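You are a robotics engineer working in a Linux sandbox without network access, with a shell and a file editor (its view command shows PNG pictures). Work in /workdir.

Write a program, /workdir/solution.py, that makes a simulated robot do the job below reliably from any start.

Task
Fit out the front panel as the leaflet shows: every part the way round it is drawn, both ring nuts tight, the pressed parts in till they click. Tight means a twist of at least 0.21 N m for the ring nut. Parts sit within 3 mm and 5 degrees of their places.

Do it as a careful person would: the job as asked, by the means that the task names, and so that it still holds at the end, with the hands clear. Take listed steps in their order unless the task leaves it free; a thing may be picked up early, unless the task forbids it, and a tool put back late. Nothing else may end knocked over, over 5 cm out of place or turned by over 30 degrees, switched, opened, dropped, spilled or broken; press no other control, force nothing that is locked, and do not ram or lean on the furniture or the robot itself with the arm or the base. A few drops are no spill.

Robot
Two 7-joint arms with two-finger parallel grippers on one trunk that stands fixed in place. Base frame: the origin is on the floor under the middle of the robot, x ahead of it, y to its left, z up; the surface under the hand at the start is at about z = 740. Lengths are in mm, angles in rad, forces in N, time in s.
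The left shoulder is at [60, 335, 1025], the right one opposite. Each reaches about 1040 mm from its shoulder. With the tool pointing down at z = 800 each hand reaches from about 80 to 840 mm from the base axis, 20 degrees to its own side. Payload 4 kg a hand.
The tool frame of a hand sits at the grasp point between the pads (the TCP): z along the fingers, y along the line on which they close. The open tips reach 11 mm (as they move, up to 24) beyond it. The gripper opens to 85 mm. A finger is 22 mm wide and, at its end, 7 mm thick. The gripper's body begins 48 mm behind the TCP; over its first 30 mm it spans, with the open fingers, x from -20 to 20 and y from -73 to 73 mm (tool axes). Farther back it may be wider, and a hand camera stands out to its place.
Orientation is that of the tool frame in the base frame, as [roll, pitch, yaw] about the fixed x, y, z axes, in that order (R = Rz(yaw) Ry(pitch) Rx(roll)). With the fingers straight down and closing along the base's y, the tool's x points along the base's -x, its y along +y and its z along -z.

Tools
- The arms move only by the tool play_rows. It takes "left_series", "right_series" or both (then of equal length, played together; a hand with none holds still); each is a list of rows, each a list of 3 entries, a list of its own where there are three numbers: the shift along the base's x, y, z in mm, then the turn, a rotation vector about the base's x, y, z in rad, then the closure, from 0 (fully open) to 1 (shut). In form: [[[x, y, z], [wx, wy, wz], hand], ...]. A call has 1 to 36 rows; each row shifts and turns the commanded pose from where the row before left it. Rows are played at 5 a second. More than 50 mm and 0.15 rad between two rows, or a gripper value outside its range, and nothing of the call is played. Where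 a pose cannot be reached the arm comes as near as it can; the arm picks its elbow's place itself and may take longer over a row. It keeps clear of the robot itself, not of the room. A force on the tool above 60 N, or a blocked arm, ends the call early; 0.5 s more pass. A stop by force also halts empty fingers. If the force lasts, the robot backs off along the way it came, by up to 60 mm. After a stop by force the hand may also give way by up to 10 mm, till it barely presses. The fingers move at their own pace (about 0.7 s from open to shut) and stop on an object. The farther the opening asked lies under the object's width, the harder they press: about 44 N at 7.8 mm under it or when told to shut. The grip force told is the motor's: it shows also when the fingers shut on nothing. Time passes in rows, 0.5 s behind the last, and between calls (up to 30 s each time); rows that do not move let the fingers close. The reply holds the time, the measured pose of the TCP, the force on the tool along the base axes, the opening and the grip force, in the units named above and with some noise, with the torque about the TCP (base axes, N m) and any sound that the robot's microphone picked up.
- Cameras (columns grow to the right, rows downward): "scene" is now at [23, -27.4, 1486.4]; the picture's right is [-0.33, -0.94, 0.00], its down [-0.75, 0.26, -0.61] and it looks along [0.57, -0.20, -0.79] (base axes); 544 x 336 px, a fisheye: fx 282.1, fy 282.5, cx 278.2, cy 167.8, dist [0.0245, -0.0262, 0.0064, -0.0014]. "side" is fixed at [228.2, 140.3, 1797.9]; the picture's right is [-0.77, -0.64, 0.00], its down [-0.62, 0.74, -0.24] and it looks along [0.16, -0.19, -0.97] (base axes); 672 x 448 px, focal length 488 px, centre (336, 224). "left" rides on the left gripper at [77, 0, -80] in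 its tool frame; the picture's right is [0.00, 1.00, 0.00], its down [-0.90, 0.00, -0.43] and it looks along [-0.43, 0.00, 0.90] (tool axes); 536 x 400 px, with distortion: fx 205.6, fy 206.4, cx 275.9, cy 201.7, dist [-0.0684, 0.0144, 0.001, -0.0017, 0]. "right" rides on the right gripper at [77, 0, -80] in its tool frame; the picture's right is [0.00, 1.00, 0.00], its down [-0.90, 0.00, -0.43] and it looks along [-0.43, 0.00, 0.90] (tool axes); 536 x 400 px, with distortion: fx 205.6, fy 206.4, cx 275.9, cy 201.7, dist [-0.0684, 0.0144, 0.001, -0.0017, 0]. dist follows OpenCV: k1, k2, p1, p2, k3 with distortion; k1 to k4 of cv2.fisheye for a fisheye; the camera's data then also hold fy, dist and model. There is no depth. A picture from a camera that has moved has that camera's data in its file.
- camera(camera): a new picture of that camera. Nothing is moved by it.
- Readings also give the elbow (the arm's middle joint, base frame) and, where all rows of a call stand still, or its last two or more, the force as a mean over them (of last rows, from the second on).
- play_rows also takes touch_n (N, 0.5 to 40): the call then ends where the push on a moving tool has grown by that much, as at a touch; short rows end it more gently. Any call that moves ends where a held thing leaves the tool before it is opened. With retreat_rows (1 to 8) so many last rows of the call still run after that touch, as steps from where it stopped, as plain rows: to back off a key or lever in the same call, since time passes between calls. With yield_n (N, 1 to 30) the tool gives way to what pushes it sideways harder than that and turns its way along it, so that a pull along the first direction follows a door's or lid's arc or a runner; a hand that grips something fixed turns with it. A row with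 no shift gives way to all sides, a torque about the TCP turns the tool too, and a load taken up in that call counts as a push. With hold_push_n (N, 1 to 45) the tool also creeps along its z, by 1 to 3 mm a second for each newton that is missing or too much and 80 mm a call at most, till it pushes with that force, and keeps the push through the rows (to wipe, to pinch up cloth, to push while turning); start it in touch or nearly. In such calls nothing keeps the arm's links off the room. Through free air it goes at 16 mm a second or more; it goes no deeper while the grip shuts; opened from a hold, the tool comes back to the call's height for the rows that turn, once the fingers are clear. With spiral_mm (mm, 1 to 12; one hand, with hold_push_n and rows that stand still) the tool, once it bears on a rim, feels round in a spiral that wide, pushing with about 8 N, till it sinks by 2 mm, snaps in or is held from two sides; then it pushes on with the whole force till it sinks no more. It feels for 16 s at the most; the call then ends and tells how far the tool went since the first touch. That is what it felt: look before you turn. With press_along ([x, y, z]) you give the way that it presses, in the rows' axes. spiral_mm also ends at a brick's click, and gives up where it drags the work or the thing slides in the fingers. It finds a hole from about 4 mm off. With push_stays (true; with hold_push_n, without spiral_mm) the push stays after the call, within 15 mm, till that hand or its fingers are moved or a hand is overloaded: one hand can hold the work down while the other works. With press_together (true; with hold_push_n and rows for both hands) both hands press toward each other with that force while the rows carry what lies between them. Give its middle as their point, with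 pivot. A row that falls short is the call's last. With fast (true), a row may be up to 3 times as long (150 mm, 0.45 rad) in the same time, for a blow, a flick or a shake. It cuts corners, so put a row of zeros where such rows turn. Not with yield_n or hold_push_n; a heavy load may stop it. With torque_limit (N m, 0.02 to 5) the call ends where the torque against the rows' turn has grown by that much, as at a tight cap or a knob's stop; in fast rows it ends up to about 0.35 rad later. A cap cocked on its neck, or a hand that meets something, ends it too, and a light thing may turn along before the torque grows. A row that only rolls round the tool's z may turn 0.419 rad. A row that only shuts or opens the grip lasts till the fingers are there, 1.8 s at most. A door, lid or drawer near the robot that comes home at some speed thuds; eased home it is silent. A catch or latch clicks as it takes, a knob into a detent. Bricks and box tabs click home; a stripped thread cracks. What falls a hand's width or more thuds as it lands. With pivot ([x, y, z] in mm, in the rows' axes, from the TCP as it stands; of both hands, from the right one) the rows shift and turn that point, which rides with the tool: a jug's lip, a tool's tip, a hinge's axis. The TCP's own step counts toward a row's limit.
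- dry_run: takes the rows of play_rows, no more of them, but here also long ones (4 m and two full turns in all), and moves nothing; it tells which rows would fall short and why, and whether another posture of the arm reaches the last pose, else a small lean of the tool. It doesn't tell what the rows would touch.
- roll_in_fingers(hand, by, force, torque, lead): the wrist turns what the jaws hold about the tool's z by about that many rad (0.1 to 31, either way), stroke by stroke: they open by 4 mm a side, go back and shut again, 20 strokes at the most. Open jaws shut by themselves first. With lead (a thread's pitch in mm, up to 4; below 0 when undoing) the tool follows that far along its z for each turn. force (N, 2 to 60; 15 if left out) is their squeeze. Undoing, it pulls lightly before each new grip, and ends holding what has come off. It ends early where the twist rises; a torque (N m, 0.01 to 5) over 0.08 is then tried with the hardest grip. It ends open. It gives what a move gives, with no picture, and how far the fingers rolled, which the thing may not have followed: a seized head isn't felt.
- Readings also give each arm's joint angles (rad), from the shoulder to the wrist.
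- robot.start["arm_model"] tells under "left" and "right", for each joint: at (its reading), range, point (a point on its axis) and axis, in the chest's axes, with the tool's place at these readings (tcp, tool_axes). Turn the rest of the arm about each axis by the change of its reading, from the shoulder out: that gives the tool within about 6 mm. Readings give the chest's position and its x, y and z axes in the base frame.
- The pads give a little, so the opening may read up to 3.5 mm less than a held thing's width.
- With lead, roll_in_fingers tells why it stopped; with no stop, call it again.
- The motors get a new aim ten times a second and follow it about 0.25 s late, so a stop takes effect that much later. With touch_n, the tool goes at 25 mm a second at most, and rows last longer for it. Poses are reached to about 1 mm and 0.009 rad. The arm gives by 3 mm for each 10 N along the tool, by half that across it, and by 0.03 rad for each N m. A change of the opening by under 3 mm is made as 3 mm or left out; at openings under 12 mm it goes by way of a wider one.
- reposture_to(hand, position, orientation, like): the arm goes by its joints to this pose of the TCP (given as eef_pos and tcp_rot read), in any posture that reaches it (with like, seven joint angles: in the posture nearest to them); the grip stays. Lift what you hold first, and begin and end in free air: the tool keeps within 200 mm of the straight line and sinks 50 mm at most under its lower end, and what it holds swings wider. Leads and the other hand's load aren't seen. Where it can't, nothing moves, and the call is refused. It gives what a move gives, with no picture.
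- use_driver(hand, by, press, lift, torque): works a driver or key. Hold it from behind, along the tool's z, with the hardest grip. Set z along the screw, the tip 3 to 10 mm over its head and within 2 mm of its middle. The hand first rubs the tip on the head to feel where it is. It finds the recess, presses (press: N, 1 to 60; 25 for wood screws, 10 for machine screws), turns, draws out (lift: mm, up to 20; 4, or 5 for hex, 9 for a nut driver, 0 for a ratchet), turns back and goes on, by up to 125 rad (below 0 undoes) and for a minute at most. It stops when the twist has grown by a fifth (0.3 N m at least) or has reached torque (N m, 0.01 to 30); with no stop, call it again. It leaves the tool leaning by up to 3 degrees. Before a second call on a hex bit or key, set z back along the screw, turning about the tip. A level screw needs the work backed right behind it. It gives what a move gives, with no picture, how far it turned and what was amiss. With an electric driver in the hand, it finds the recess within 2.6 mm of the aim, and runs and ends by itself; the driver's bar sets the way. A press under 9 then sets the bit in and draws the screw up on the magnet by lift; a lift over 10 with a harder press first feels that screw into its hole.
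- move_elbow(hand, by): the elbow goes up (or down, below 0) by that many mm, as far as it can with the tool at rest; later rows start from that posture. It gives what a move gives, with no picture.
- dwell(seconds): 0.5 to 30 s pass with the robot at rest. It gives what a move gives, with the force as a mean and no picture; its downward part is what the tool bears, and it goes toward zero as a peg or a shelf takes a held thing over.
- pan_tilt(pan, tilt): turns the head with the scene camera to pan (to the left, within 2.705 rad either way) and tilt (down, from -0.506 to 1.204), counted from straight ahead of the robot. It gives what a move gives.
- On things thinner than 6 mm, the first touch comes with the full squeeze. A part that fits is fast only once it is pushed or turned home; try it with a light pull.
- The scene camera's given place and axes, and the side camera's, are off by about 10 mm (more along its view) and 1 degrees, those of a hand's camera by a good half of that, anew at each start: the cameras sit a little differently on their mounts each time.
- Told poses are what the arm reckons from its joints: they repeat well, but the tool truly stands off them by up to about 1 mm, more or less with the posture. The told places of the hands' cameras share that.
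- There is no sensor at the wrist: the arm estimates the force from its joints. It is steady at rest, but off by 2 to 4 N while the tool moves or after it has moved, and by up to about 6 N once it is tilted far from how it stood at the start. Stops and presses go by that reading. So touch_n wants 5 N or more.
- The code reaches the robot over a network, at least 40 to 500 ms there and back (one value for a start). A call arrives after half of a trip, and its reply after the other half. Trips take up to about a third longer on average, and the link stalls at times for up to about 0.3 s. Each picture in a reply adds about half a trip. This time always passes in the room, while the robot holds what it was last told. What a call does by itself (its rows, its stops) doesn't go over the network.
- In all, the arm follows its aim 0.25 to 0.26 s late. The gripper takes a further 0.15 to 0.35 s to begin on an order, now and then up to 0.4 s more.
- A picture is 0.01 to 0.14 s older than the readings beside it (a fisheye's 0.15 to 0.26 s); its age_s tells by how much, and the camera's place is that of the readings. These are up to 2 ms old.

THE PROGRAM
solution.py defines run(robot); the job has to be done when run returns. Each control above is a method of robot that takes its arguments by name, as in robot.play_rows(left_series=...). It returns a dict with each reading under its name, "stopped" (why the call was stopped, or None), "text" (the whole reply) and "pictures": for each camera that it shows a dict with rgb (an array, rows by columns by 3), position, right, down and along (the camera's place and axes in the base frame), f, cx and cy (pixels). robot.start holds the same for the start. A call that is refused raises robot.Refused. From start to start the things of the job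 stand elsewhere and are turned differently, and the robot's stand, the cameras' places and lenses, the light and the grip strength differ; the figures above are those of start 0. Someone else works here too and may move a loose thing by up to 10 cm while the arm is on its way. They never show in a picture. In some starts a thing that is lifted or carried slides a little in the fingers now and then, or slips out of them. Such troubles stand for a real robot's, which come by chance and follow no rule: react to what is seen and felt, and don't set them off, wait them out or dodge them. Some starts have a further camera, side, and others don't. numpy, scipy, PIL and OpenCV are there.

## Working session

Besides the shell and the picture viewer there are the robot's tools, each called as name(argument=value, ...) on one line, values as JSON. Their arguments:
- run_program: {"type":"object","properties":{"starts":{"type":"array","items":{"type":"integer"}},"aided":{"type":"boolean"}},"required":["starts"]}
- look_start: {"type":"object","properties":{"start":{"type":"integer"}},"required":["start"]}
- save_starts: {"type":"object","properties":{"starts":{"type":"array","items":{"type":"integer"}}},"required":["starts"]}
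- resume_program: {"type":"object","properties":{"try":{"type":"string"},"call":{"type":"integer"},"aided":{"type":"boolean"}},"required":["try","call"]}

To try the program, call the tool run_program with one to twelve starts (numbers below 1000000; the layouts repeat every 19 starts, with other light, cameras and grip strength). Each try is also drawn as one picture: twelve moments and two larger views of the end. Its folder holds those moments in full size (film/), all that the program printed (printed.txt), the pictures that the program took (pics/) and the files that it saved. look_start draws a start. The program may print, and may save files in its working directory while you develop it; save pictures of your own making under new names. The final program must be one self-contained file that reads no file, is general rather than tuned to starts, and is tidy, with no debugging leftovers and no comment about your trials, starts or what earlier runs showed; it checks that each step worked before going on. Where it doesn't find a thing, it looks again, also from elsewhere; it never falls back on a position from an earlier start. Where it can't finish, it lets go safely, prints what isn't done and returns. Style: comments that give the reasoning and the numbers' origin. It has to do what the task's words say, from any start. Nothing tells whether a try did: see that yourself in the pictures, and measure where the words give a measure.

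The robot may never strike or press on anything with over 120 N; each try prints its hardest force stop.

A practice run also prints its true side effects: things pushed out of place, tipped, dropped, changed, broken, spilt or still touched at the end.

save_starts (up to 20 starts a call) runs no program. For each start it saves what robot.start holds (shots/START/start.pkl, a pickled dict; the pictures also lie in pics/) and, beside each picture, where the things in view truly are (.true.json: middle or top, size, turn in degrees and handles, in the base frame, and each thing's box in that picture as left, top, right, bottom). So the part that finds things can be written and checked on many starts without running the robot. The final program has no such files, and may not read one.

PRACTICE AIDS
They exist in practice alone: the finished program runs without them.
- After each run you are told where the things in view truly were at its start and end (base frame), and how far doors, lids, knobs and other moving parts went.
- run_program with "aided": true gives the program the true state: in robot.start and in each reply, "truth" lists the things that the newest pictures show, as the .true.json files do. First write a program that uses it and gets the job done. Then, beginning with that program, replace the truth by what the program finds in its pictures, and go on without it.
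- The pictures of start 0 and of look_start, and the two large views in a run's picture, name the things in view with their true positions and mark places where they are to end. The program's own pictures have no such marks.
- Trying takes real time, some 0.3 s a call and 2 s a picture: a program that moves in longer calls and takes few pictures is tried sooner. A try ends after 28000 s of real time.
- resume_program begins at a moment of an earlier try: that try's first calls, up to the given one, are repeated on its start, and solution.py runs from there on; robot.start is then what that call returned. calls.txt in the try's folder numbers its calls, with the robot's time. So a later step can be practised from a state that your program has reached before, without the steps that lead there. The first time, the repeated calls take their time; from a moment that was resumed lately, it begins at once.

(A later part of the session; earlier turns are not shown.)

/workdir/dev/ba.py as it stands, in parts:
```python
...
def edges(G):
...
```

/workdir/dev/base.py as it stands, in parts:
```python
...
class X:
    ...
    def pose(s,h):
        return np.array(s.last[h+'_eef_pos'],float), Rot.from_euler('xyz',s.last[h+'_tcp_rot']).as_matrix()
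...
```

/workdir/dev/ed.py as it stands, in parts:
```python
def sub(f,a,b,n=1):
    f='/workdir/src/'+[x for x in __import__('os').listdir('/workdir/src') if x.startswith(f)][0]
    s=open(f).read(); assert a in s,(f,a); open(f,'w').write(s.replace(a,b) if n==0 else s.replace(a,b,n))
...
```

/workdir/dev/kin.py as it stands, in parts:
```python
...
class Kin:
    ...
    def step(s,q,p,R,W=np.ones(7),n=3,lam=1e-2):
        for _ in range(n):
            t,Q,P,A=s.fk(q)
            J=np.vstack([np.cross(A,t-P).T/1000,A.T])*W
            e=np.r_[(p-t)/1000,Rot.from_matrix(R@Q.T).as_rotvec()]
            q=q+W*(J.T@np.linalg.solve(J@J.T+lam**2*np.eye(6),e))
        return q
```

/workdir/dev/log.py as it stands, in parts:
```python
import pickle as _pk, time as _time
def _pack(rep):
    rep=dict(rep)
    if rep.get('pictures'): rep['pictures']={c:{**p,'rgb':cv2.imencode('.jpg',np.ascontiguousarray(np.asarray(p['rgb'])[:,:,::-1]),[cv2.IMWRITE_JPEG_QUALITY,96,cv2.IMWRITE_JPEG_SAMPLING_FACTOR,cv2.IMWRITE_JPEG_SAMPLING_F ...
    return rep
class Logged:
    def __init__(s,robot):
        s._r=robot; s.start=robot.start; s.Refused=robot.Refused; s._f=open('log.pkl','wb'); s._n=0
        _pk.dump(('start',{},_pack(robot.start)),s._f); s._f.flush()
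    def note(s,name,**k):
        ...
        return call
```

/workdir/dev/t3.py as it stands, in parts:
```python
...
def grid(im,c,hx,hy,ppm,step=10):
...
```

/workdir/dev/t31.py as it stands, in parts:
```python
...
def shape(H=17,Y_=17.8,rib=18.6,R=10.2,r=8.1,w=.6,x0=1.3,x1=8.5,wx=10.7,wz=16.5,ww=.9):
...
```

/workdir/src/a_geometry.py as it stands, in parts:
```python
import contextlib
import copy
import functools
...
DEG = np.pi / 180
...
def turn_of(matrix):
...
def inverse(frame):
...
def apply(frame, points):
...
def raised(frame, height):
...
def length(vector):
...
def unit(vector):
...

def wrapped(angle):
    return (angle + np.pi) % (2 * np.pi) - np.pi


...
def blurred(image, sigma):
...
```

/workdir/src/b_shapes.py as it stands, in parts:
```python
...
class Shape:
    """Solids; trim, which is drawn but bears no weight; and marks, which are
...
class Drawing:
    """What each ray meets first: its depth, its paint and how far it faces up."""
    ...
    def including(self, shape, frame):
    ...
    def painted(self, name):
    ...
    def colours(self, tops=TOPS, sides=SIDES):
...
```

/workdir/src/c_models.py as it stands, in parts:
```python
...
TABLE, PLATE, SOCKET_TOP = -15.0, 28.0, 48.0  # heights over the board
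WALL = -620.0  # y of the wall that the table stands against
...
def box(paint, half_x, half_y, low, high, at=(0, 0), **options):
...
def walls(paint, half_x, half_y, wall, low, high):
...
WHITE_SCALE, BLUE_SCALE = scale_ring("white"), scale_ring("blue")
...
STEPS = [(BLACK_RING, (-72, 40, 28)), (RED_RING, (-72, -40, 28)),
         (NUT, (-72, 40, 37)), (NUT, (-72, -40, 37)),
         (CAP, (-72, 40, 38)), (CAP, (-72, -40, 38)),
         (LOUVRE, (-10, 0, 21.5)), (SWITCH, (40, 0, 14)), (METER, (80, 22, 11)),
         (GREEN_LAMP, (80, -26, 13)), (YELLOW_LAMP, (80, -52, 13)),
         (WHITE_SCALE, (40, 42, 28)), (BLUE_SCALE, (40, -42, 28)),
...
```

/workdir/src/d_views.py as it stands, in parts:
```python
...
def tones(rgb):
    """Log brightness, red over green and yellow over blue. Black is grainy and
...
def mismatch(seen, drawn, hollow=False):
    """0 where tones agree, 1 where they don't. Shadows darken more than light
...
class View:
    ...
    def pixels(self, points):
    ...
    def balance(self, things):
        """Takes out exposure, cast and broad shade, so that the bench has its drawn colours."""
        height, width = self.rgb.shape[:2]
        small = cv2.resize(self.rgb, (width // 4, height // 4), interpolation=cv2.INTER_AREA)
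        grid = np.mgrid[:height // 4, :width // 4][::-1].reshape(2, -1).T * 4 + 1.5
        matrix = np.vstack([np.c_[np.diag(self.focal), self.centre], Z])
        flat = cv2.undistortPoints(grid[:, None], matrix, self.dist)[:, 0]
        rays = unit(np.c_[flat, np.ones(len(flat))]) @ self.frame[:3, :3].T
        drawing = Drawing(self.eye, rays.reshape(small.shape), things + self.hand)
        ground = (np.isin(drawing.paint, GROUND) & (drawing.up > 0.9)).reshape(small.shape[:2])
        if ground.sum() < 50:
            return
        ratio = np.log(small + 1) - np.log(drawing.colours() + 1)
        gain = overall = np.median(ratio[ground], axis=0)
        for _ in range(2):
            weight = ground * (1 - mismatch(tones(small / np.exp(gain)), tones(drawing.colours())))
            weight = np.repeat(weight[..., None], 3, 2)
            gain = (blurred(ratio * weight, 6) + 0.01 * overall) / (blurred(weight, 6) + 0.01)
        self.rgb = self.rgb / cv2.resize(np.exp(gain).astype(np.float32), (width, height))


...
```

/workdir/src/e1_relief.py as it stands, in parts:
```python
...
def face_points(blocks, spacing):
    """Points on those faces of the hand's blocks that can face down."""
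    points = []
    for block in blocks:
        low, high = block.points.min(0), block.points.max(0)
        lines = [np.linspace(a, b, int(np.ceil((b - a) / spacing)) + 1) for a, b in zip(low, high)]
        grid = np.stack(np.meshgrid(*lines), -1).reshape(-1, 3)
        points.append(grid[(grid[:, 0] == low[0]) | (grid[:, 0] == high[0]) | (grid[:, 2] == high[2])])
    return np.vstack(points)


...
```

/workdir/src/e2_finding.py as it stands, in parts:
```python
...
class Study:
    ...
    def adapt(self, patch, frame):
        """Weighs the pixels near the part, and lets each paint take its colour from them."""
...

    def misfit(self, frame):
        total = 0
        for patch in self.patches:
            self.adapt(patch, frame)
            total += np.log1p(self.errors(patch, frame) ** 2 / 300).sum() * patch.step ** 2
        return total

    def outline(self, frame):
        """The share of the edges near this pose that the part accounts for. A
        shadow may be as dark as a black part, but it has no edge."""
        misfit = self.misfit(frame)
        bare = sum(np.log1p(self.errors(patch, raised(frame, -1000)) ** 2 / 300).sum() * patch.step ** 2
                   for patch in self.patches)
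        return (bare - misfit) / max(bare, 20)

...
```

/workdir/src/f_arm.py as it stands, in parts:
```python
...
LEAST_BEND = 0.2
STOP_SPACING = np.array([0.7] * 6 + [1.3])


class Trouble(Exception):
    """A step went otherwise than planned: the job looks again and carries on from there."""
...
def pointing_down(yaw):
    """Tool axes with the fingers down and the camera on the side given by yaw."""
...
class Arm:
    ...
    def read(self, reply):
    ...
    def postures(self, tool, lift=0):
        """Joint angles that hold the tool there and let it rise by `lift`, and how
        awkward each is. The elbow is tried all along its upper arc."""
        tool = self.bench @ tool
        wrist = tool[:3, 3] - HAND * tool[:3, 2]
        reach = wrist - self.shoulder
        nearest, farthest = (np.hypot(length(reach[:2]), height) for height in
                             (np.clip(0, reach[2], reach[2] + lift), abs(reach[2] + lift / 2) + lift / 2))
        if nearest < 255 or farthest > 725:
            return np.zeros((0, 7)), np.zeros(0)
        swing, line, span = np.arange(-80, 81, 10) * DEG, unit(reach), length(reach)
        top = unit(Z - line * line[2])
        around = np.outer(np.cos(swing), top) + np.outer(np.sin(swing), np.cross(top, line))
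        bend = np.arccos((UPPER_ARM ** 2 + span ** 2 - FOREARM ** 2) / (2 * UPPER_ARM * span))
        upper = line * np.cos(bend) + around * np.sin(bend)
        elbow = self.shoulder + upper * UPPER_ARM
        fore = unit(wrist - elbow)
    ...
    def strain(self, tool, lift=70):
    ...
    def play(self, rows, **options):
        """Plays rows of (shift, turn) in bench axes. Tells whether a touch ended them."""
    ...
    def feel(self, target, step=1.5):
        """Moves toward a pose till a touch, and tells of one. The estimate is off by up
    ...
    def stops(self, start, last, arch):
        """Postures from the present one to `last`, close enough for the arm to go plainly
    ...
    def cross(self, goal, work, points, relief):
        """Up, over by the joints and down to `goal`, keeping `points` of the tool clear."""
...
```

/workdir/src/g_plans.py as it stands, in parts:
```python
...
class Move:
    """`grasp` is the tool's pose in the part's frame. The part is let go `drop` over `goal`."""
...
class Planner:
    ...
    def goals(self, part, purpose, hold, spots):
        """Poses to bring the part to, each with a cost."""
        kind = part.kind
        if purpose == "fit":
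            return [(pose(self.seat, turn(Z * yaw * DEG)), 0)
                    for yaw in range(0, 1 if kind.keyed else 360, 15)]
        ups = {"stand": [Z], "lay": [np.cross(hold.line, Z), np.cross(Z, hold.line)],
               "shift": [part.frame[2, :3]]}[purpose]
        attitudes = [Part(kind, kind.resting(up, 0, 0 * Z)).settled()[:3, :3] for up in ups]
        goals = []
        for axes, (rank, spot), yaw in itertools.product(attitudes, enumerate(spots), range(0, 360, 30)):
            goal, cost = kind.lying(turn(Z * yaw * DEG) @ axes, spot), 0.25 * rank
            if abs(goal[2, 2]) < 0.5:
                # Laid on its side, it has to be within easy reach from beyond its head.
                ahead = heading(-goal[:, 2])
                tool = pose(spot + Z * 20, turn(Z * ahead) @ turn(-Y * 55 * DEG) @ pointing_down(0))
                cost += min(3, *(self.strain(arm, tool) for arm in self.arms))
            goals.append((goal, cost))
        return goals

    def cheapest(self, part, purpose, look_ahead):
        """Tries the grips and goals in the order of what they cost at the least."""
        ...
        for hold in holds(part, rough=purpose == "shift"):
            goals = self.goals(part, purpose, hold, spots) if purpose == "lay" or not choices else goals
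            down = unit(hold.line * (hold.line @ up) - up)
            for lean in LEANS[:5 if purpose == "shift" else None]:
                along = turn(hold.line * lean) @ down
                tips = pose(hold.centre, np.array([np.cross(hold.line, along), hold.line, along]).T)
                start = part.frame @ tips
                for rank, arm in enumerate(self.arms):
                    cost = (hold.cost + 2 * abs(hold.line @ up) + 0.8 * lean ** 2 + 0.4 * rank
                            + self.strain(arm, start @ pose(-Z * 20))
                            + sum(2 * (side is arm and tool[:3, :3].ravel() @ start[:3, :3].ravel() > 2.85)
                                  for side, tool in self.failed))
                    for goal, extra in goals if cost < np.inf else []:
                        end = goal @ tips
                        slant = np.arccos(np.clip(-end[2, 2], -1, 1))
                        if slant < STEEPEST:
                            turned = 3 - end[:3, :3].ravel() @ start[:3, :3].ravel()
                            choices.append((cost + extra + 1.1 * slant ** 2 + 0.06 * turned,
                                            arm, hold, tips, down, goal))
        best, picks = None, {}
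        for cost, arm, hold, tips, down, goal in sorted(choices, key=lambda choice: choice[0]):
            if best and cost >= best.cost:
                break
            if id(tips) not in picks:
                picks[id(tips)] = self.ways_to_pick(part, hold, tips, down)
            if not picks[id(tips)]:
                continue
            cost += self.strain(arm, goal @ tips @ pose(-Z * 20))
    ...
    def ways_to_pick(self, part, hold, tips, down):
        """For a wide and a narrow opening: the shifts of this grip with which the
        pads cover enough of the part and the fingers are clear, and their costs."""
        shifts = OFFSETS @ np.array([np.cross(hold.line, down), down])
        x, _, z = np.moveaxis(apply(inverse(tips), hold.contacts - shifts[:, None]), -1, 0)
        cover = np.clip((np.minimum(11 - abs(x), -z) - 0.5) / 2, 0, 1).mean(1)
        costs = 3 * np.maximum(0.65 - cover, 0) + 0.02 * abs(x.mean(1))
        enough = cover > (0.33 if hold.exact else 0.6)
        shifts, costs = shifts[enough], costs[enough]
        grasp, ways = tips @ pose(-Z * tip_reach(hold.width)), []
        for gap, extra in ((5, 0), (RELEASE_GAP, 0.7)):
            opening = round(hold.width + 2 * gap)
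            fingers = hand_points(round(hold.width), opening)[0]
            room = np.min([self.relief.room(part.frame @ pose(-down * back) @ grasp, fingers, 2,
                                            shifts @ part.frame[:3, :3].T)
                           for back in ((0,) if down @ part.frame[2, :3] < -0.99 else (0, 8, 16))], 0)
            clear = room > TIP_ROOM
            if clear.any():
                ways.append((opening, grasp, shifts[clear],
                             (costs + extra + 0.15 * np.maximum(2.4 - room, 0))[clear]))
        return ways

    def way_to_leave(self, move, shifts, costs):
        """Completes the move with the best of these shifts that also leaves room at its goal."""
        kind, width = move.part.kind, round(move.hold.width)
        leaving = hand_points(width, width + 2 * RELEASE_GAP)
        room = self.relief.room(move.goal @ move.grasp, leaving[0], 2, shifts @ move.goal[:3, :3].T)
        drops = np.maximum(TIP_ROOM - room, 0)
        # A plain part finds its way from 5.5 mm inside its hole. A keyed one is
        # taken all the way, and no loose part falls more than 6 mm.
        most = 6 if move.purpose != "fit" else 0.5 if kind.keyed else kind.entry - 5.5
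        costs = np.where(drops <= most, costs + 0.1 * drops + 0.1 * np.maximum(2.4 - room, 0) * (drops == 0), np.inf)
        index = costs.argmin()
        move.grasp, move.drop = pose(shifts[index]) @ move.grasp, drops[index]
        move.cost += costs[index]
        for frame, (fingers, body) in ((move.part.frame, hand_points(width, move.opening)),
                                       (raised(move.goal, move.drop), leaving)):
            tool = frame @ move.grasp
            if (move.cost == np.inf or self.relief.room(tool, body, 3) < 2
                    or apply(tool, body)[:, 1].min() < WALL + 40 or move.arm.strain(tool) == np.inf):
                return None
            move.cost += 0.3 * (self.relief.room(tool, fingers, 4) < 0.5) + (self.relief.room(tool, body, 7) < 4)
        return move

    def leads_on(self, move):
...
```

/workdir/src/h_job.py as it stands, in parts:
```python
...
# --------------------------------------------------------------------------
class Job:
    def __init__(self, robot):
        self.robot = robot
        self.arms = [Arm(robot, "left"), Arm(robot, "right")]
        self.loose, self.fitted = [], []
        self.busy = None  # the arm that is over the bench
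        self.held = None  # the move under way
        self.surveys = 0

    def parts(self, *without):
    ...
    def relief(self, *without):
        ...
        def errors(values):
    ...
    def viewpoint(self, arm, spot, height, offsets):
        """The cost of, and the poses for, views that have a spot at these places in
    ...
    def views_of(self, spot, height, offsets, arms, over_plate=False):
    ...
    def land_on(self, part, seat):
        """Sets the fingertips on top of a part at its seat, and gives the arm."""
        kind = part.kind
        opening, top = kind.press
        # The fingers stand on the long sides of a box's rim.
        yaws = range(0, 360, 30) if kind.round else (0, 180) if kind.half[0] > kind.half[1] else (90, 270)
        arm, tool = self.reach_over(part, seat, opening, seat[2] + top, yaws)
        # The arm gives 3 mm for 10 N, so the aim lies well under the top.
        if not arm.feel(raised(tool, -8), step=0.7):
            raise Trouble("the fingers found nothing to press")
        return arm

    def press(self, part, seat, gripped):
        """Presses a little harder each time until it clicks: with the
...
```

```bash
cd /workdir; cat src/*.py > /tmp/s.py; awk 'length>100{print length}' /tmp/s.py | sort -n | uniq -c; grep -n '.\{105,\}' src/*.py; python -m pyflakes /tmp/s.py 2>&1 | head; python -m pycodestyle --version 2>&1 | head -1; cat dev/ed.py; cat mkx.sh; ls
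```

```text
     12 101
      5 102
      7 103
      2 104
      2 105
      7 106
      3 107
      1 108
      1 109
      3 110
      1 111
      1 112
      1 113
      1 114
      1 115
      1 117
src/f_arm.py:77:        return inverse(self.bench) @ pose(self.shoulder + (330, 40 * self.sign, 130), pointing_down(np.pi))
src/f_arm.py:103:                             (np.clip(0, reach[2], reach[2] + lift), abs(reach[2] + lift / 2) + lift / 2))
src/f_arm.py:118:        joints = self.senses * np.block([[arm, hand], [arm, wrapped(hand * (1, -1, 1) + (np.pi, 0, np.pi))]])
src/f_arm.py:129:                + max(-self.sign * tool[1, 3] - 180, 0) / 60 + 4 * (np.maximum(0.3 - room, 0) ** 2).sum(1))
src/f_arm.py:227:            for level, arch in ((0, 0), (60, 0), (80, 0), (100, 0), (100, 60), (130, 60), (160, 130), (250, 100)):
src/g_plans.py:68:        self.arms, self.relief, self.seat, self.failed, self.shunned = arms, relief, seat, failed, shunned
src/g_plans.py:73:        purpose = "lay" if part.tilt > 125 * DEG else "stand" if part.kind.keyed and part.tilt > 7 * DEG else "fit"
src/g_plans.py:111:        for axes, (rank, spot), yaw in itertools.product(attitudes, enumerate(spots), range(0, 360, 30)):
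src/g_plans.py:135:                            + sum(2 * (side is arm and tool[:3, :3].ravel() @ start[:3, :3].ravel() > 2.85)
src/g_plans.py:158:                if move and (not best or move.cost < best.cost) and (not look_ahead or self.leads_on(move)):
src/g_plans.py:193:        costs = np.where(drops <= most, costs + 0.1 * drops + 0.1 * np.maximum(2.4 - room, 0) * (drops == 0), np.inf)
src/g_plans.py:203:            move.cost += 0.3 * (self.relief.room(tool, fingers, 4) < 0.5) + (self.relief.room(tool, body, 7) < 4)
src/g_plans.py:221:        room = cv2.distanceTransform(level, cv2.DIST_L2, 5) - cv2.distanceTransform(1 - level, cv2.DIST_L2, 5)
src/h_job.py:16:        return [(part.kind.shape, part.frame) for part in self.fitted + self.loose if part not in without]
src/h_job.py:144:                    + 0.1 * length(turn_of(tools[0] @ inverse(arm.tool))) + 0.3 * (arm is not self.busy))
src/h_job.py:170:        missing = Counter(kind for kind, _ in STEPS) - Counter(part.kind for part in self.loose + self.fitted)
src/h_job.py:180:            for x, y in ((60, 90), (-40, 90), (-150, 60), (-120, 230), (-120, 380), (60, 380), (60, 230)):
src/h_job.py:285:            if not any(arm.feel(raised(move.goal, kind.entry + above) @ move.grasp) for above in (7, 4, 1.5)):
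src/h_job.py:363:        yaws = range(0, 360, 30) if kind.round else (0, 180) if kind.half[0] > kind.half[1] else (90, 270)
src/h_job.py:389:        arm.play([(strayed * (share, share, 0), 0 * Z) for share in (0.5, 0.3, 0.2, 0, 0)], hold_push_n=1)
src/h_job.py:412:            reply = arm.read(self.robot.roll_in_fingers(hand=arm.side, by=31, force=15, torque=0.35, lead=1.5))
src/h_job.py:431:                    move = Planner(arms, self.relief(other), seat, failed, part).cheapest(other, "shift", False)
src/h_job.py:463:                        self.press(part, seat, gripped=kind in (WHITE_SCALE, BLUE_SCALE) and presses == 1)
python3.13: No module named pyflakes
python3.13: No module named pycodestyle
def sub(f,a,b,n=1):
    f='/workdir/src/'+[x for x in __import__('os').listdir('/workdir/src') if x.startswith(f)][0]
    s=open(f).read(); assert a in s,(f,a); open(f,'w').write(s.replace(a,b) if n==0 else s.replace(a,b,n))
def between(f,a,b,new):
    f='/workdir/src/'+[x for x in __import__('os').listdir('/workdir/src') if x.startswith(f)][0]
    s=open(f).read(); i=s.index(a); j=s.index(b,i) if b else len(s); open(f,'w').write(s[:i]+new+s[j:])
cat src/*.py dev/log.py dev/$1.py > solution.py; echo "SKIP=${2:-None}" >> solution.py; python -m py_compile solution.py && echo built
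__pycache__
dev
mkx.sh
pics
runs
shots
solution.py
src
start0
up.py
v
```

```bash
cd /workdir; mkdir -p dev/backup_ctx7 && cp src/*.py dev/backup_ctx7/; grep -n '.\{101,104\}' src/*.py | awk -F: 'length($0)-length($1)-length($2)-2<=104'
```

```text
src/c_models.py:58:        holder = Shape(box("shade", half_x, half_y, 0, 0.1), *walls("jig", half_x, half_y, 5, 0, high),
src/c_models.py:75:    def __init__(self, name, shape, head, entry, proud=1, keyed=False, press=None, rests=(Z, -Z, X)):
src/d_views.py:105:        return mismatch(tones(self.seen), tones(self.behind.colours()), self.behind.painted("shade"))
src/e1_relief.py:62:        points.append(grid[(grid[:, 0] == low[0]) | (grid[:, 0] == high[0]) | (grid[:, 2] == high[2])])
src/e2_finding.py:67:        patch.weight = np.minimum(8 * blurred(own, 2 / patch.step), 1) * np.clip(10 * usable - 9, 0, 1)
src/e2_finding.py:69:        shares = np.array([blurred(((drawing.paint == paint) * side).reshape(drawing.size), patch.blur)
src/e2_finding.py:81:        drawn = blurred(patch.behind.including(self.shape, frame).colours(*patch.paints), patch.blur)
src/e2_finding.py:110:            if length(step[:3]) + length(step[3:]) * self.shape.radius < 0.15 * self.patches[0].step:
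src/e2_finding.py:125:        bare = sum(np.log1p(self.errors(patch, raised(frame, -1000)) ** 2 / 300).sum() * patch.step ** 2
src/e2_finding.py:137:            before, after = (mismatch(tones(patch.smooth), tones(blurred(each.colours(), patch.blur)),
src/f_arm.py:114:        first, second = (np.stack([np.cross(hinge, link), hinge, link], 2) for link in (upper, fore))
src/f_arm.py:127:        # Awkward are a leaning elbow, a long reach, one across the trunk, and joints near their ends.
src/f_arm.py:215:        bent, chosen = np.r_[np.flatnonzero(abs(joints[:, [1, 5]]).min(1) >= LEAST_BEND), count], [0]
src/f_arm.py:232:                path = self.tools(np.vstack([np.linspace(a, b, 8) for a, b in zip(stops, stops[1:])]))
src/g_plans.py:126:            goals = self.goals(part, purpose, hold, spots) if purpose == "lay" or not choices else goals
src/g_plans.py:156:                move = self.way_to_leave(Move(part, purpose, arm, hold, opening, grasp, goal, 0, cost),
src/g_plans.py:177:                           for back in ((0,) if down @ part.frame[2, :3] < -0.99 else (0, 8, 16))], 0)
src/g_plans.py:201:                    or apply(tool, body)[:, 1].min() < WALL + 40 or move.arm.strain(tool) == np.inf):
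src/g_plans.py:218:        drawing = Drawing(eye, unit(grid(part.middle, shape.radius, 2) - eye), [(shape, part.frame)])
src/g_plans.py:229:        for yaw, spot in itertools.product(range(0, 360, 15), grid(part.middle, 18, 2).reshape(-1, 3)):
src/h_job.py:149:        (cost, tools), arm = min(((self.viewpoint(arm, spot, height, offsets), arm) for arm in arms),
src/h_job.py:181:                views += self.views_of(np.array([x, y * arm.sign, 0]) + aside, 150, [(50, 0)], [arm])
src/h_job.py:195:            views = self.views_of(spot, 60, [(65, 35), (65, -35), (5, 0)], self.arms, spot[2] == PLATE)
src/h_job.py:258:        """Opens the fingers just clear of the part, now expected at `frame`, and lifts them away."""
src/h_job.py:296:        """Draws a part along the floor under the fingertips; the pads grip better than the board."""
src/h_job.py:429:            for other in sorted(self.loose, key=lambda other: length(other.middle - part.middle))[1:]:
```

```bash
cd /workdir; cat > /tmp/tidy.py <<'EOF'
exec(open('/workdir/dev/ed.py').read())
sub('a_', 'import contextlib\n', '''"""Fits out the front panel as its leaflet shows.

The plate in its jig is the reference for everything: the head's camera finds it
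roughly, and each hand's camera is then calibrated on its edges. Loose parts are
found by drawing their shapes and making the drawings agree with the pictures.

Each of the leaflet's steps is a loop of looking and acting: look at the part,
make the one move that its state calls for (turn it over, stand it up, put it
in, press it or tighten it), and look again. So a part that has been moved, has
slid or has fallen needs no plan of its own. A step ends when the part is seen
in its place and, if it is a push fit, heard to click, or, if a nut, felt to be tight.
"""
import contextlib
''')
sub('c_', '''        holder = Shape(box("shade", half_x, half_y, 0, 0.1), *walls("jig", half_x, half_y, 5, 0, high),
''', '''        holder = Shape(box("shade", half_x, half_y, 0, 0.1),
                       *walls("jig", half_x, half_y, 5, 0, high),
''')
sub('c_', '''    def __init__(self, name, shape, head, entry, proud=1, keyed=False, press=None, rests=(Z, -Z, X)):
''', '''    def __init__(self, name, shape, head, entry, proud=1, keyed=False, press=None,
                 rests=(Z, -Z, X)):
''')
sub('d_', '''        return mismatch(tones(self.seen), tones(self.behind.colours()), self.behind.painted("shade"))
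''', '''        drawn = self.behind
        return mismatch(tones(self.seen), tones(drawn.colours()), drawn.painted("shade"))
''')
sub('e1', '''        grid = np.stack(np.meshgrid(*lines), -1).reshape(-1, 3)
        points.append(grid[(grid[:, 0] == low[0]) | (grid[:, 0] == high[0]) | (grid[:, 2] == high[2])])
''', '''        lattice = np.stack(np.meshgrid(*lines), -1).reshape(-1, 3)
        x, _, z = lattice.T
        points.append(lattice[(x == low[0]) | (x == high[0]) | (z == high[2])])
''')
sub('d_', '''        grid = np.mgrid[:height // 4, :width // 4][::-1].reshape(2, -1).T * 4 + 1.5
''', '''        pixels = np.mgrid[:height // 4, :width // 4][::-1].reshape(2, -1).T * 4 + 1.5
''')
sub('d_', 'cv2.undistortPoints(grid[:, None]', 'cv2.undistortPoints(pixels[:, None]')
sub('e2', '''        patch.weight = np.minimum(8 * blurred(own, 2 / patch.step), 1) * np.clip(10 * usable - 9, 0, 1)
''', '''        near = np.minimum(8 * blurred(own, 2 / patch.step), 1)
        patch.weight = near * np.clip(10 * usable - 9, 0, 1)
''')
sub('e2', '''        shares = np.array([blurred(((drawing.paint == paint) * side).reshape(drawing.size), patch.blur)
                           for side in (drawing.up, 1 - drawing.up) for paint in used])
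        shares = shares.reshape(len(shares), -1)
''', '''        masks = [((drawing.paint == paint) * side).reshape(drawing.size)
                 for side in (drawing.up, 1 - drawing.up) for paint in used]
        shares = np.array([blurred(mask, patch.blur).ravel() for mask in masks])
''')
sub('e2', '''        drawn = blurred(patch.behind.including(self.shape, frame).colours(*patch.paints), patch.blur)
        error = (patch.smooth - drawn) * patch.weight[..., None]
''', '''        drawn = patch.behind.including(self.shape, frame).colours(*patch.paints)
        error = (patch.smooth - blurred(drawn, patch.blur)) * patch.weight[..., None]
''')
sub('e2', '''            if length(step[:3]) + length(step[3:]) * self.shape.radius < 0.15 * self.patches[0].step:
''', '''            moved = length(step[:3]) + length(step[3:]) * self.shape.radius
            if moved < 0.15 * self.patches[0].step:
''')
sub('e2', '''    def misfit(self, frame):
        total = 0
        for patch in self.patches:
            self.adapt(patch, frame)
            total += np.log1p(self.errors(patch, frame) ** 2 / 300).sum() * patch.step ** 2
        return total
''', '''    def unexplained(self, frame):
        """The errors summed so that those over some 17 grey levels count little more."""
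        return sum(np.log1p(self.errors(patch, frame) ** 2 / 300).sum() * patch.step ** 2
                   for patch in self.patches)

    def misfit(self, frame):
        for patch in self.patches:
            self.adapt(patch, frame)
        return self.unexplained(frame)
''')
sub('e2', '''        misfit = self.misfit(frame)
        bare = sum(np.log1p(self.errors(patch, raised(frame, -1000)) ** 2 / 300).sum() * patch.step ** 2
                   for patch in self.patches)
''', '''        misfit = self.misfit(frame)
        bare = self.unexplained(raised(frame, -1000))
''')
sub('e2', '''            before, after = (mismatch(tones(patch.smooth), tones(blurred(each.colours(), patch.blur)),
''', '''            seen = tones(patch.smooth)
            before, after = (mismatch(seen, tones(blurred(each.colours(), patch.blur)),
''')
sub('f_', '''        return inverse(self.bench) @ pose(self.shoulder + (330, 40 * self.sign, 130), pointing_down(np.pi))
''', '''        place = self.shoulder + (330, 40 * self.sign, 130)
        return inverse(self.bench) @ pose(place, pointing_down(np.pi))
''')
sub('f_', '''        nearest, farthest = (np.hypot(length(reach[:2]), height) for height in
                             (np.clip(0, reach[2], reach[2] + lift), abs(reach[2] + lift / 2) + lift / 2))
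        if nearest''', '''        nearest = np.hypot(length(reach[:2]), np.clip(0, reach[2], reach[2] + lift))
        farthest = np.hypot(length(reach[:2]), abs(reach[2] + lift / 2) + lift / 2)
        # The elbow's range sets the least span, the two links the greatest.
        if nearest''')
sub('f_', '''        first, second = (np.stack([np.cross(hinge, link), hinge, link], 2) for link in (upper, fore))
''', '''        first, second = (np.stack([np.cross(hinge, link), hinge, link], 2)
                         for link in (upper, fore))
''')
sub('f_', '''        joints = self.senses * np.block([[arm, hand], [arm, wrapped(hand * (1, -1, 1) + (np.pi, 0, np.pi))]])
''', '''        other_way = wrapped(hand * (1, -1, 1) + (np.pi, 0, np.pi))
        joints = self.senses * np.block([[arm, hand], [arm, other_way]])
''')
sub('f_', '''        # Awkward are a leaning elbow, a long reach, one across the trunk, and joints near their ends.
''', '''        # Awkward are a leaning elbow, a long reach, one across the trunk, and joints
        # near their ends.
''')
sub('f_', '''                + max(-self.sign * tool[1, 3] - 180, 0) / 60 + 4 * (np.maximum(0.3 - room, 0) ** 2).sum(1))
''', '''                + max(-self.sign * tool[1, 3] - 180, 0) / 60
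                + 4 * (np.maximum(0.3 - room, 0) ** 2).sum(1))
''')
sub('f_', '''        bent, chosen = np.r_[np.flatnonzero(abs(joints[:, [1, 5]]).min(1) >= LEAST_BEND), count], [0]
''', '''        bent = np.r_[np.flatnonzero(abs(joints[:, [1, 5]]).min(1) >= LEAST_BEND), count]
        chosen = [0]
''')
sub('f_', '''            for level, arch in ((0, 0), (60, 0), (80, 0), (100, 0), (100, 60), (130, 60), (160, 130), (250, 100)):
''', '''            for level, arch in CROSSINGS:
''')
sub('f_', '''STOP_SPACING = np.array([0.7] * 6 + [1.3])
''', '''STOP_SPACING = np.array([0.7] * 6 + [1.3])
# Ways over the bench, the lowest first: the height of their ends and of their arch.
CROSSINGS = ((0, 0), (60, 0), (80, 0), (100, 0), (100, 60), (130, 60), (160, 130), (250, 100))
''')
sub('f_', '''                path = self.tools(np.vstack([np.linspace(a, b, 8) for a, b in zip(stops, stops[1:])]))
''', '''                legs = [np.linspace(a, b, 8) for a, b in zip(stops, stops[1:])]
                path = self.tools(np.vstack(legs))
''')
sub('g_', '''        self.arms, self.relief, self.seat, self.failed, self.shunned = arms, relief, seat, failed, shunned
''', '''        self.arms, self.relief, self.seat = arms, relief, seat
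        self.failed, self.shunned = failed, shunned
''')
sub('g_', '''        purpose = "lay" if part.tilt > 125 * DEG else "stand" if part.kind.keyed and part.tilt > 7 * DEG else "fit"
''', '''        if part.tilt > 125 * DEG:
            purpose = "lay"
        elif part.kind.keyed and part.tilt > 7 * DEG:
            # Its turn is only known well enough for fitting once it has been seen upright.
            purpose = "stand"
        else:
            purpose = "fit"
''')
sub('g_', '''        goals = []
        for axes, (rank, spot), yaw in itertools.product(attitudes, enumerate(spots), range(0, 360, 30)):
''', '''        goals, yaws = [], range(0, 360, 30)
        for axes, (rank, spot), yaw in itertools.product(attitudes, enumerate(spots), yaws):
''')
sub('g_', '''            goals = self.goals(part, purpose, hold, spots) if purpose == "lay" or not choices else goals
''', '''            # Only the way of laying it down depends on the hold.
            if purpose == "lay" or not choices:
                goals = self.goals(part, purpose, hold, spots)
''')
sub('g_', '''                    cost = (hold.cost + 2 * abs(hold.line @ up) + 0.8 * lean ** 2 + 0.4 * rank
                            + self.strain(arm, start @ pose(-Z * 20))
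                            + sum(2 * (side is arm and tool[:3, :3].ravel() @ start[:3, :3].ravel() > 2.85)
                                  for side, tool in self.failed))
''', '''                    failures = sum(side is arm and unlikeness(tool, start) < 0.15
                                   for side, tool in self.failed)
                    cost = (hold.cost + 2 * abs(hold.line @ up) + 0.8 * lean ** 2 + 0.4 * rank
                            + self.strain(arm, start @ pose(-Z * 20)) + 2 * failures)
''')
sub('g_', '''                            turned = 3 - end[:3, :3].ravel() @ start[:3, :3].ravel()
                            choices.append((cost + extra + 1.1 * slant ** 2 + 0.06 * turned,
                                            arm, hold, tips, down, goal))
''', '''                            extra += 1.1 * slant ** 2 + 0.06 * unlikeness(end, start)
                            choices.append((cost + extra, arm, hold, tips, down, goal))
''')
sub('a_', '''def wrapped(angle):''', '''def unlikeness(a, b):
    """From 0 for frames that are turned alike to 4 for half a turn between them."""
    return 3 - a[:3, :3].ravel() @ b[:3, :3].ravel()


def wrapped(angle):''')
sub('g_', '''                move = self.way_to_leave(Move(part, purpose, arm, hold, opening, grasp, goal, 0, cost),
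                                         shifts, costs)
                if move and (not best or move.cost < best.cost) and (not look_ahead or self.leads_on(move)):
                    best = move
''', '''                move = Move(part, purpose, arm, hold, opening, grasp, goal, 0, cost)
                if (self.way_to_leave(move, shifts, costs) and (not best or move.cost < best.cost)
                        and (not look_ahead or self.leads_on(move))):
                    best = move
''')
sub('g_', '''            room = np.min([self.relief.room(part.frame @ pose(-down * back) @ grasp, fingers, 2,
                                            shifts @ part.frame[:3, :3].T)
                           for back in ((0,) if down @ part.frame[2, :3] < -0.99 else (0, 8, 16))], 0)
''', '''            # Fingers that come in aslant need room on their way, too.
            backs = (0,) if down @ part.frame[2, :3] < -0.99 else (0, 8, 16)
            room = np.min([self.relief.room(part.frame @ pose(-down * back) @ grasp, fingers, 2,
                                            shifts @ part.frame[:3, :3].T) for back in backs], 0)
''')
sub('g_', '''        """Completes the move with the best of these shifts that also leaves room at its goal."""
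''', '''        """Completes the move with the best of these shifts that also leaves room
        at its goal, and tells whether there is one."""
''')
sub('g_', '''        costs = np.where(drops <= most, costs + 0.1 * drops + 0.1 * np.maximum(2.4 - room, 0) * (drops == 0), np.inf)
''', '''        costs = costs + 0.1 * drops + 0.1 * np.maximum(2.4 - room, 0) * (drops == 0)
        costs = np.where(drops <= most, costs, np.inf)
''')
sub('g_', '''                    or apply(tool, body)[:, 1].min() < WALL + 40 or move.arm.strain(tool) == np.inf):
                return None
            move.cost += 0.3 * (self.relief.room(tool, fingers, 4) < 0.5) + (self.relief.room(tool, body, 7) < 4)
        return move
''', '''                    or apply(tool, body)[:, 1].min() < WALL + 40
                    or move.arm.strain(tool) == np.inf):
                return False
            move.cost += (0.3 * (self.relief.room(tool, fingers, 4) < 0.5)
                          + (self.relief.room(tool, body, 7) < 4))
        return True
''')
sub('g_', '''        drawing = Drawing(eye, unit(grid(part.middle, shape.radius, 2) - eye), [(shape, part.frame)])
''', '''        rays = unit(grid(part.middle, shape.radius, 2) - eye)
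        drawing = Drawing(eye, rays, [(shape, part.frame)])
''')
sub('g_', '''        room = cv2.distanceTransform(level, cv2.DIST_L2, 5) - cv2.distanceTransform(1 - level, cv2.DIST_L2, 5)
''', '''        room = (cv2.distanceTransform(level, cv2.DIST_L2, 5)
                - cv2.distanceTransform(1 - level, cv2.DIST_L2, 5))
''')
sub('g_', '''        for yaw, spot in itertools.product(range(0, 360, 15), grid(part.middle, 18, 2).reshape(-1, 3)):
''', '''        spots = grid(part.middle, 18, 2).reshape(-1, 3)
        for yaw, spot in itertools.product(range(0, 360, 15), spots):
''')
sub('h_', '''        return [(part.kind.shape, part.frame) for part in self.fitted + self.loose if part not in without]
''', '''        return [(part.kind.shape, part.frame)
                for part in self.fitted + self.loose if part not in without]
''')
sub('h_', '''                    + 0.1 * length(turn_of(tools[0] @ inverse(arm.tool))) + 0.3 * (arm is not self.busy))
''', '''                    + 0.1 * length(turn_of(tools[0] @ inverse(arm.tool)))
                    + 0.3 * (arm is not self.busy))
''')
sub('h_', '''        (cost, tools), arm = min(((self.viewpoint(arm, spot, height, offsets), arm) for arm in arms),
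                                 key=lambda choice: choice[0][0])
''', '''        choices = [(*self.viewpoint(arm, spot, height, offsets), arm) for arm in arms]
        cost, tools, arm = min(choices, key=lambda choice: choice[0])
''')
sub('h_', '''        missing = Counter(kind for kind, _ in STEPS) - Counter(part.kind for part in self.loose + self.fitted)
''', '''        known = Counter(part.kind for part in self.loose + self.fitted)
        missing = Counter(kind for kind, _ in STEPS) - known
''')
sub('h_', '''            for x, y in ((60, 90), (-40, 90), (-150, 60), (-120, 230), (-120, 380), (60, 380), (60, 230)):
                views += self.views_of(np.array([x, y * arm.sign, 0]) + aside, 150, [(50, 0)], [arm])
''', '''            for x, y in SURVEY_SPOTS:
                spot = np.array([x, y * arm.sign, 0]) + aside
                views += self.views_of(spot, 150, [(50, 0)], [arm])
''')
sub('h_', '''class Job:
''', '''# From 150 mm up, views of these spots cover an arm's half of the table with overlap.
SURVEY_SPOTS = ((60, 90), (-40, 90), (-150, 60), (-120, 230), (-120, 380), (60, 380), (60, 230))


class Job:
''')
sub('h_', '''            views = self.views_of(spot, 60, [(65, 35), (65, -35), (5, 0)], self.arms, spot[2] == PLATE)
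''', '''            views = self.views_of(spot, 60, [(65, 35), (65, -35), (5, 0)], self.arms,
                                  over_plate=spot[2] == PLATE)
''')
sub('h_', '''"""Opens the fingers just clear of the part, now expected at `frame`, and lifts them away."""''',
    '''"""Opens the fingers just clear of the part, now expected at `frame`, and lifts them."""''')
sub('h_', '''            if not any(arm.feel(raised(move.goal, kind.entry + above) @ move.grasp) for above in (7, 4, 1.5)):
''', '''            if not any(arm.feel(raised(move.goal, kind.entry + above) @ move.grasp)
                       for above in (7, 4, 1.5)):
''')
sub('h_', '''"""Draws a part along the floor under the fingertips; the pads grip better than the board."""''',
    '''"""Draws a part along under the fingertips; the pads grip better than the board."""''')
sub('h_', '''        # The fingers stand on the long sides of a box's rim.
        yaws = range(0, 360, 30) if kind.round else (0, 180) if kind.half[0] > kind.half[1] else (90, 270)
''', '''        # The fingers stand on the long sides of a box's rim.
        across = (0, 180) if kind.half[0] > kind.half[1] else (90, 270)
        yaws = range(0, 360, 30) if kind.round else across
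''')
sub('h_', '''        arm.play([(strayed * (share, share, 0), 0 * Z) for share in (0.5, 0.3, 0.2, 0, 0)], hold_push_n=1)
''', '''        # As the load comes off, that correction is taken back.
        arm.play([(strayed * (share, share, 0), 0 * Z) for share in (0.5, 0.3, 0.2, 0, 0)],
                 hold_push_n=1)
''')
sub('h_', '''            reply = arm.read(self.robot.roll_in_fingers(hand=arm.side, by=31, force=15, torque=0.35, lead=1.5))
            tight = "torque asked for" in reply["text"]
''', '''            reply = self.robot.roll_in_fingers(hand=arm.side, by=31, force=15, torque=0.35, lead=1.5)
            tight = "torque asked for" in arm.read(reply)["text"]
''')
sub('h_', '''            for other in sorted(self.loose, key=lambda other: length(other.middle - part.middle))[1:]:
                if not move and length(other.middle - part.middle) < 120:
                    move = Planner(arms, self.relief(other), seat, failed, part).cheapest(other, "shift", False)
''', '''            gaps = {other: length(other.middle - part.middle)
                    for other in self.loose if other is not part}
            for other in sorted(gaps, key=gaps.get):
                if not move and gaps[other] < 120:
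                    clearing = Planner(arms, self.relief(other), seat, failed, shunned=part)
                    move = clearing.cheapest(other, "shift", look_ahead=False)
''')
sub('h_', '''                        self.press(part, seat, gripped=kind in (WHITE_SCALE, BLUE_SCALE) and presses == 1)
''', '''                        gripped = kind in (WHITE_SCALE, BLUE_SCALE) and presses == 1
                        self.press(part, seat, gripped)
''')
EOF
python /tmp/tidy.py && grep -n '.\{101,\}' src/*.py; cat src/*.py > /tmp/s.py; python -m py_compile /tmp/s.py; grep -n "way_to_leave" src/*.py dev/*.py | head
cat > /tmp/unused.py <<'EOF'
import ast,re,collections
src=open('/tmp/s.py').read(); t=ast.parse(src)
names=collections.Counter(); attrs=collections.Counter()
for n in ast.walk(t):
    if isinstance(n,ast.Name) and isinstance(n.ctx,ast.Load): names[n.id]+=1
    if isinstance(n,ast.Attribute) and isinstance(n.ctx,ast.Load): attrs[n.attr]+=1
for n in ast.walk(t):
    if isinstance(n,(ast.FunctionDef,ast.ClassDef)) and not names[n.name] and not attrs[n.name] and not n.name.startswith('__'): print('unused def',n.name)
    if isinstance(n,(ast.Import,ast.ImportFrom)):
        for a in n.names:
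            if not names[a.asname or a.name]: print('unused import',a.name)
    if isinstance(n,ast.Attribute) and isinstance(n.ctx,ast.Store) and not attrs[n.attr]: print('unused attr',n.attr,n.lineno)
for n in t.body:
    if isinstance(n,ast.Assign):
        for x in ast.walk(n):
            if isinstance(x,ast.Name) and isinstance(x.ctx,ast.Store) and not names[x.id]: print('unused global',x.id)
for f in ast.walk(t):
    if isinstance(f,ast.FunctionDef):
        loads={x.id for x in ast.walk(f) if isinstance(x,ast.Name) and isinstance(x.ctx,ast.Load)}
        for x in ast.walk(f):
            if isinstance(x,ast.Name) and isinstance(x.ctx,ast.Store) and x.id not in loads and x.id!='_': print('unused local',f.name,x.id)
        for a in f.args.args:
            if a.arg not in loads and a.arg!='self': print('unused arg',f.name,a.arg)
# undefined names
import builtins,symtable
def walk(st,glob):
    for s in st.get_symbols():
        if s.is_global() and s.is_referenced() and s.get_name() not in glob and not hasattr(builtins,s.get_name()): print('undefined',st.get_name(),s.get_name())
    for c in st.get_children(): walk(c,glob)
st=symtable.symtable(src,'s','exec'); walk(st,{s.get_name() for s in st.get_symbols() if s.is_assigned() or s.is_imported() or s.is_namespace()})
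EOF
python /tmp/unused.py; ls dev
```

```text
src/h_job.py:425:            reply = self.robot.roll_in_fingers(hand=arm.side, by=31, force=15, torque=0.35, lead=1.5)
src/g_plans.py:165:                if (self.way_to_leave(move, shifts, costs) and (not best or move.cost < best.cost)
src/g_plans.py:193:    def way_to_leave(self, move, shifts, costs):
dev/t21.py:4:def wl(s,move,shifts,costs,f=Planner.way_to_leave):
dev/t21.py:10:Planner.way_to_leave=wl
unused def run
unused global SOCKET_TOP
unused global _
ba.py
ba0.pkl
backup_ctx7
base.py
cal.pkl
calls.py
camlib.py
dims.py
ed.py
found0.pkl
found1.pkl
found12.pkl
found13.pkl
found15.pkl
found17.pkl
found18.pkl
found2.pkl
found3.pkl
found5.pkl
found6.pkl
found8.pkl
found9.pkl
kin.py
knobs0.pkl
knobs1.pkl
load.py
log.py
models0.py
t1.py
t10.py
t11.py
t12.py
t13.py
t14.py
t15.py
t16.py
t17.py
t18.py
t19.py
t2.py
t20.py
t21.py
t22.py
t23.py
t24.py
t25.py
t26.py
t27.py
t28.py
t29.py
t3.py
t30.py
t31.py
t32.py
t33.py
t34.py
t35.py
t4.py
t5.py
t6.py
t7.py
t8.py
t9.py
x1.py
x2.py
x3.py
x4.py
x5.py
x6.py
x7.py
xarm.py
```

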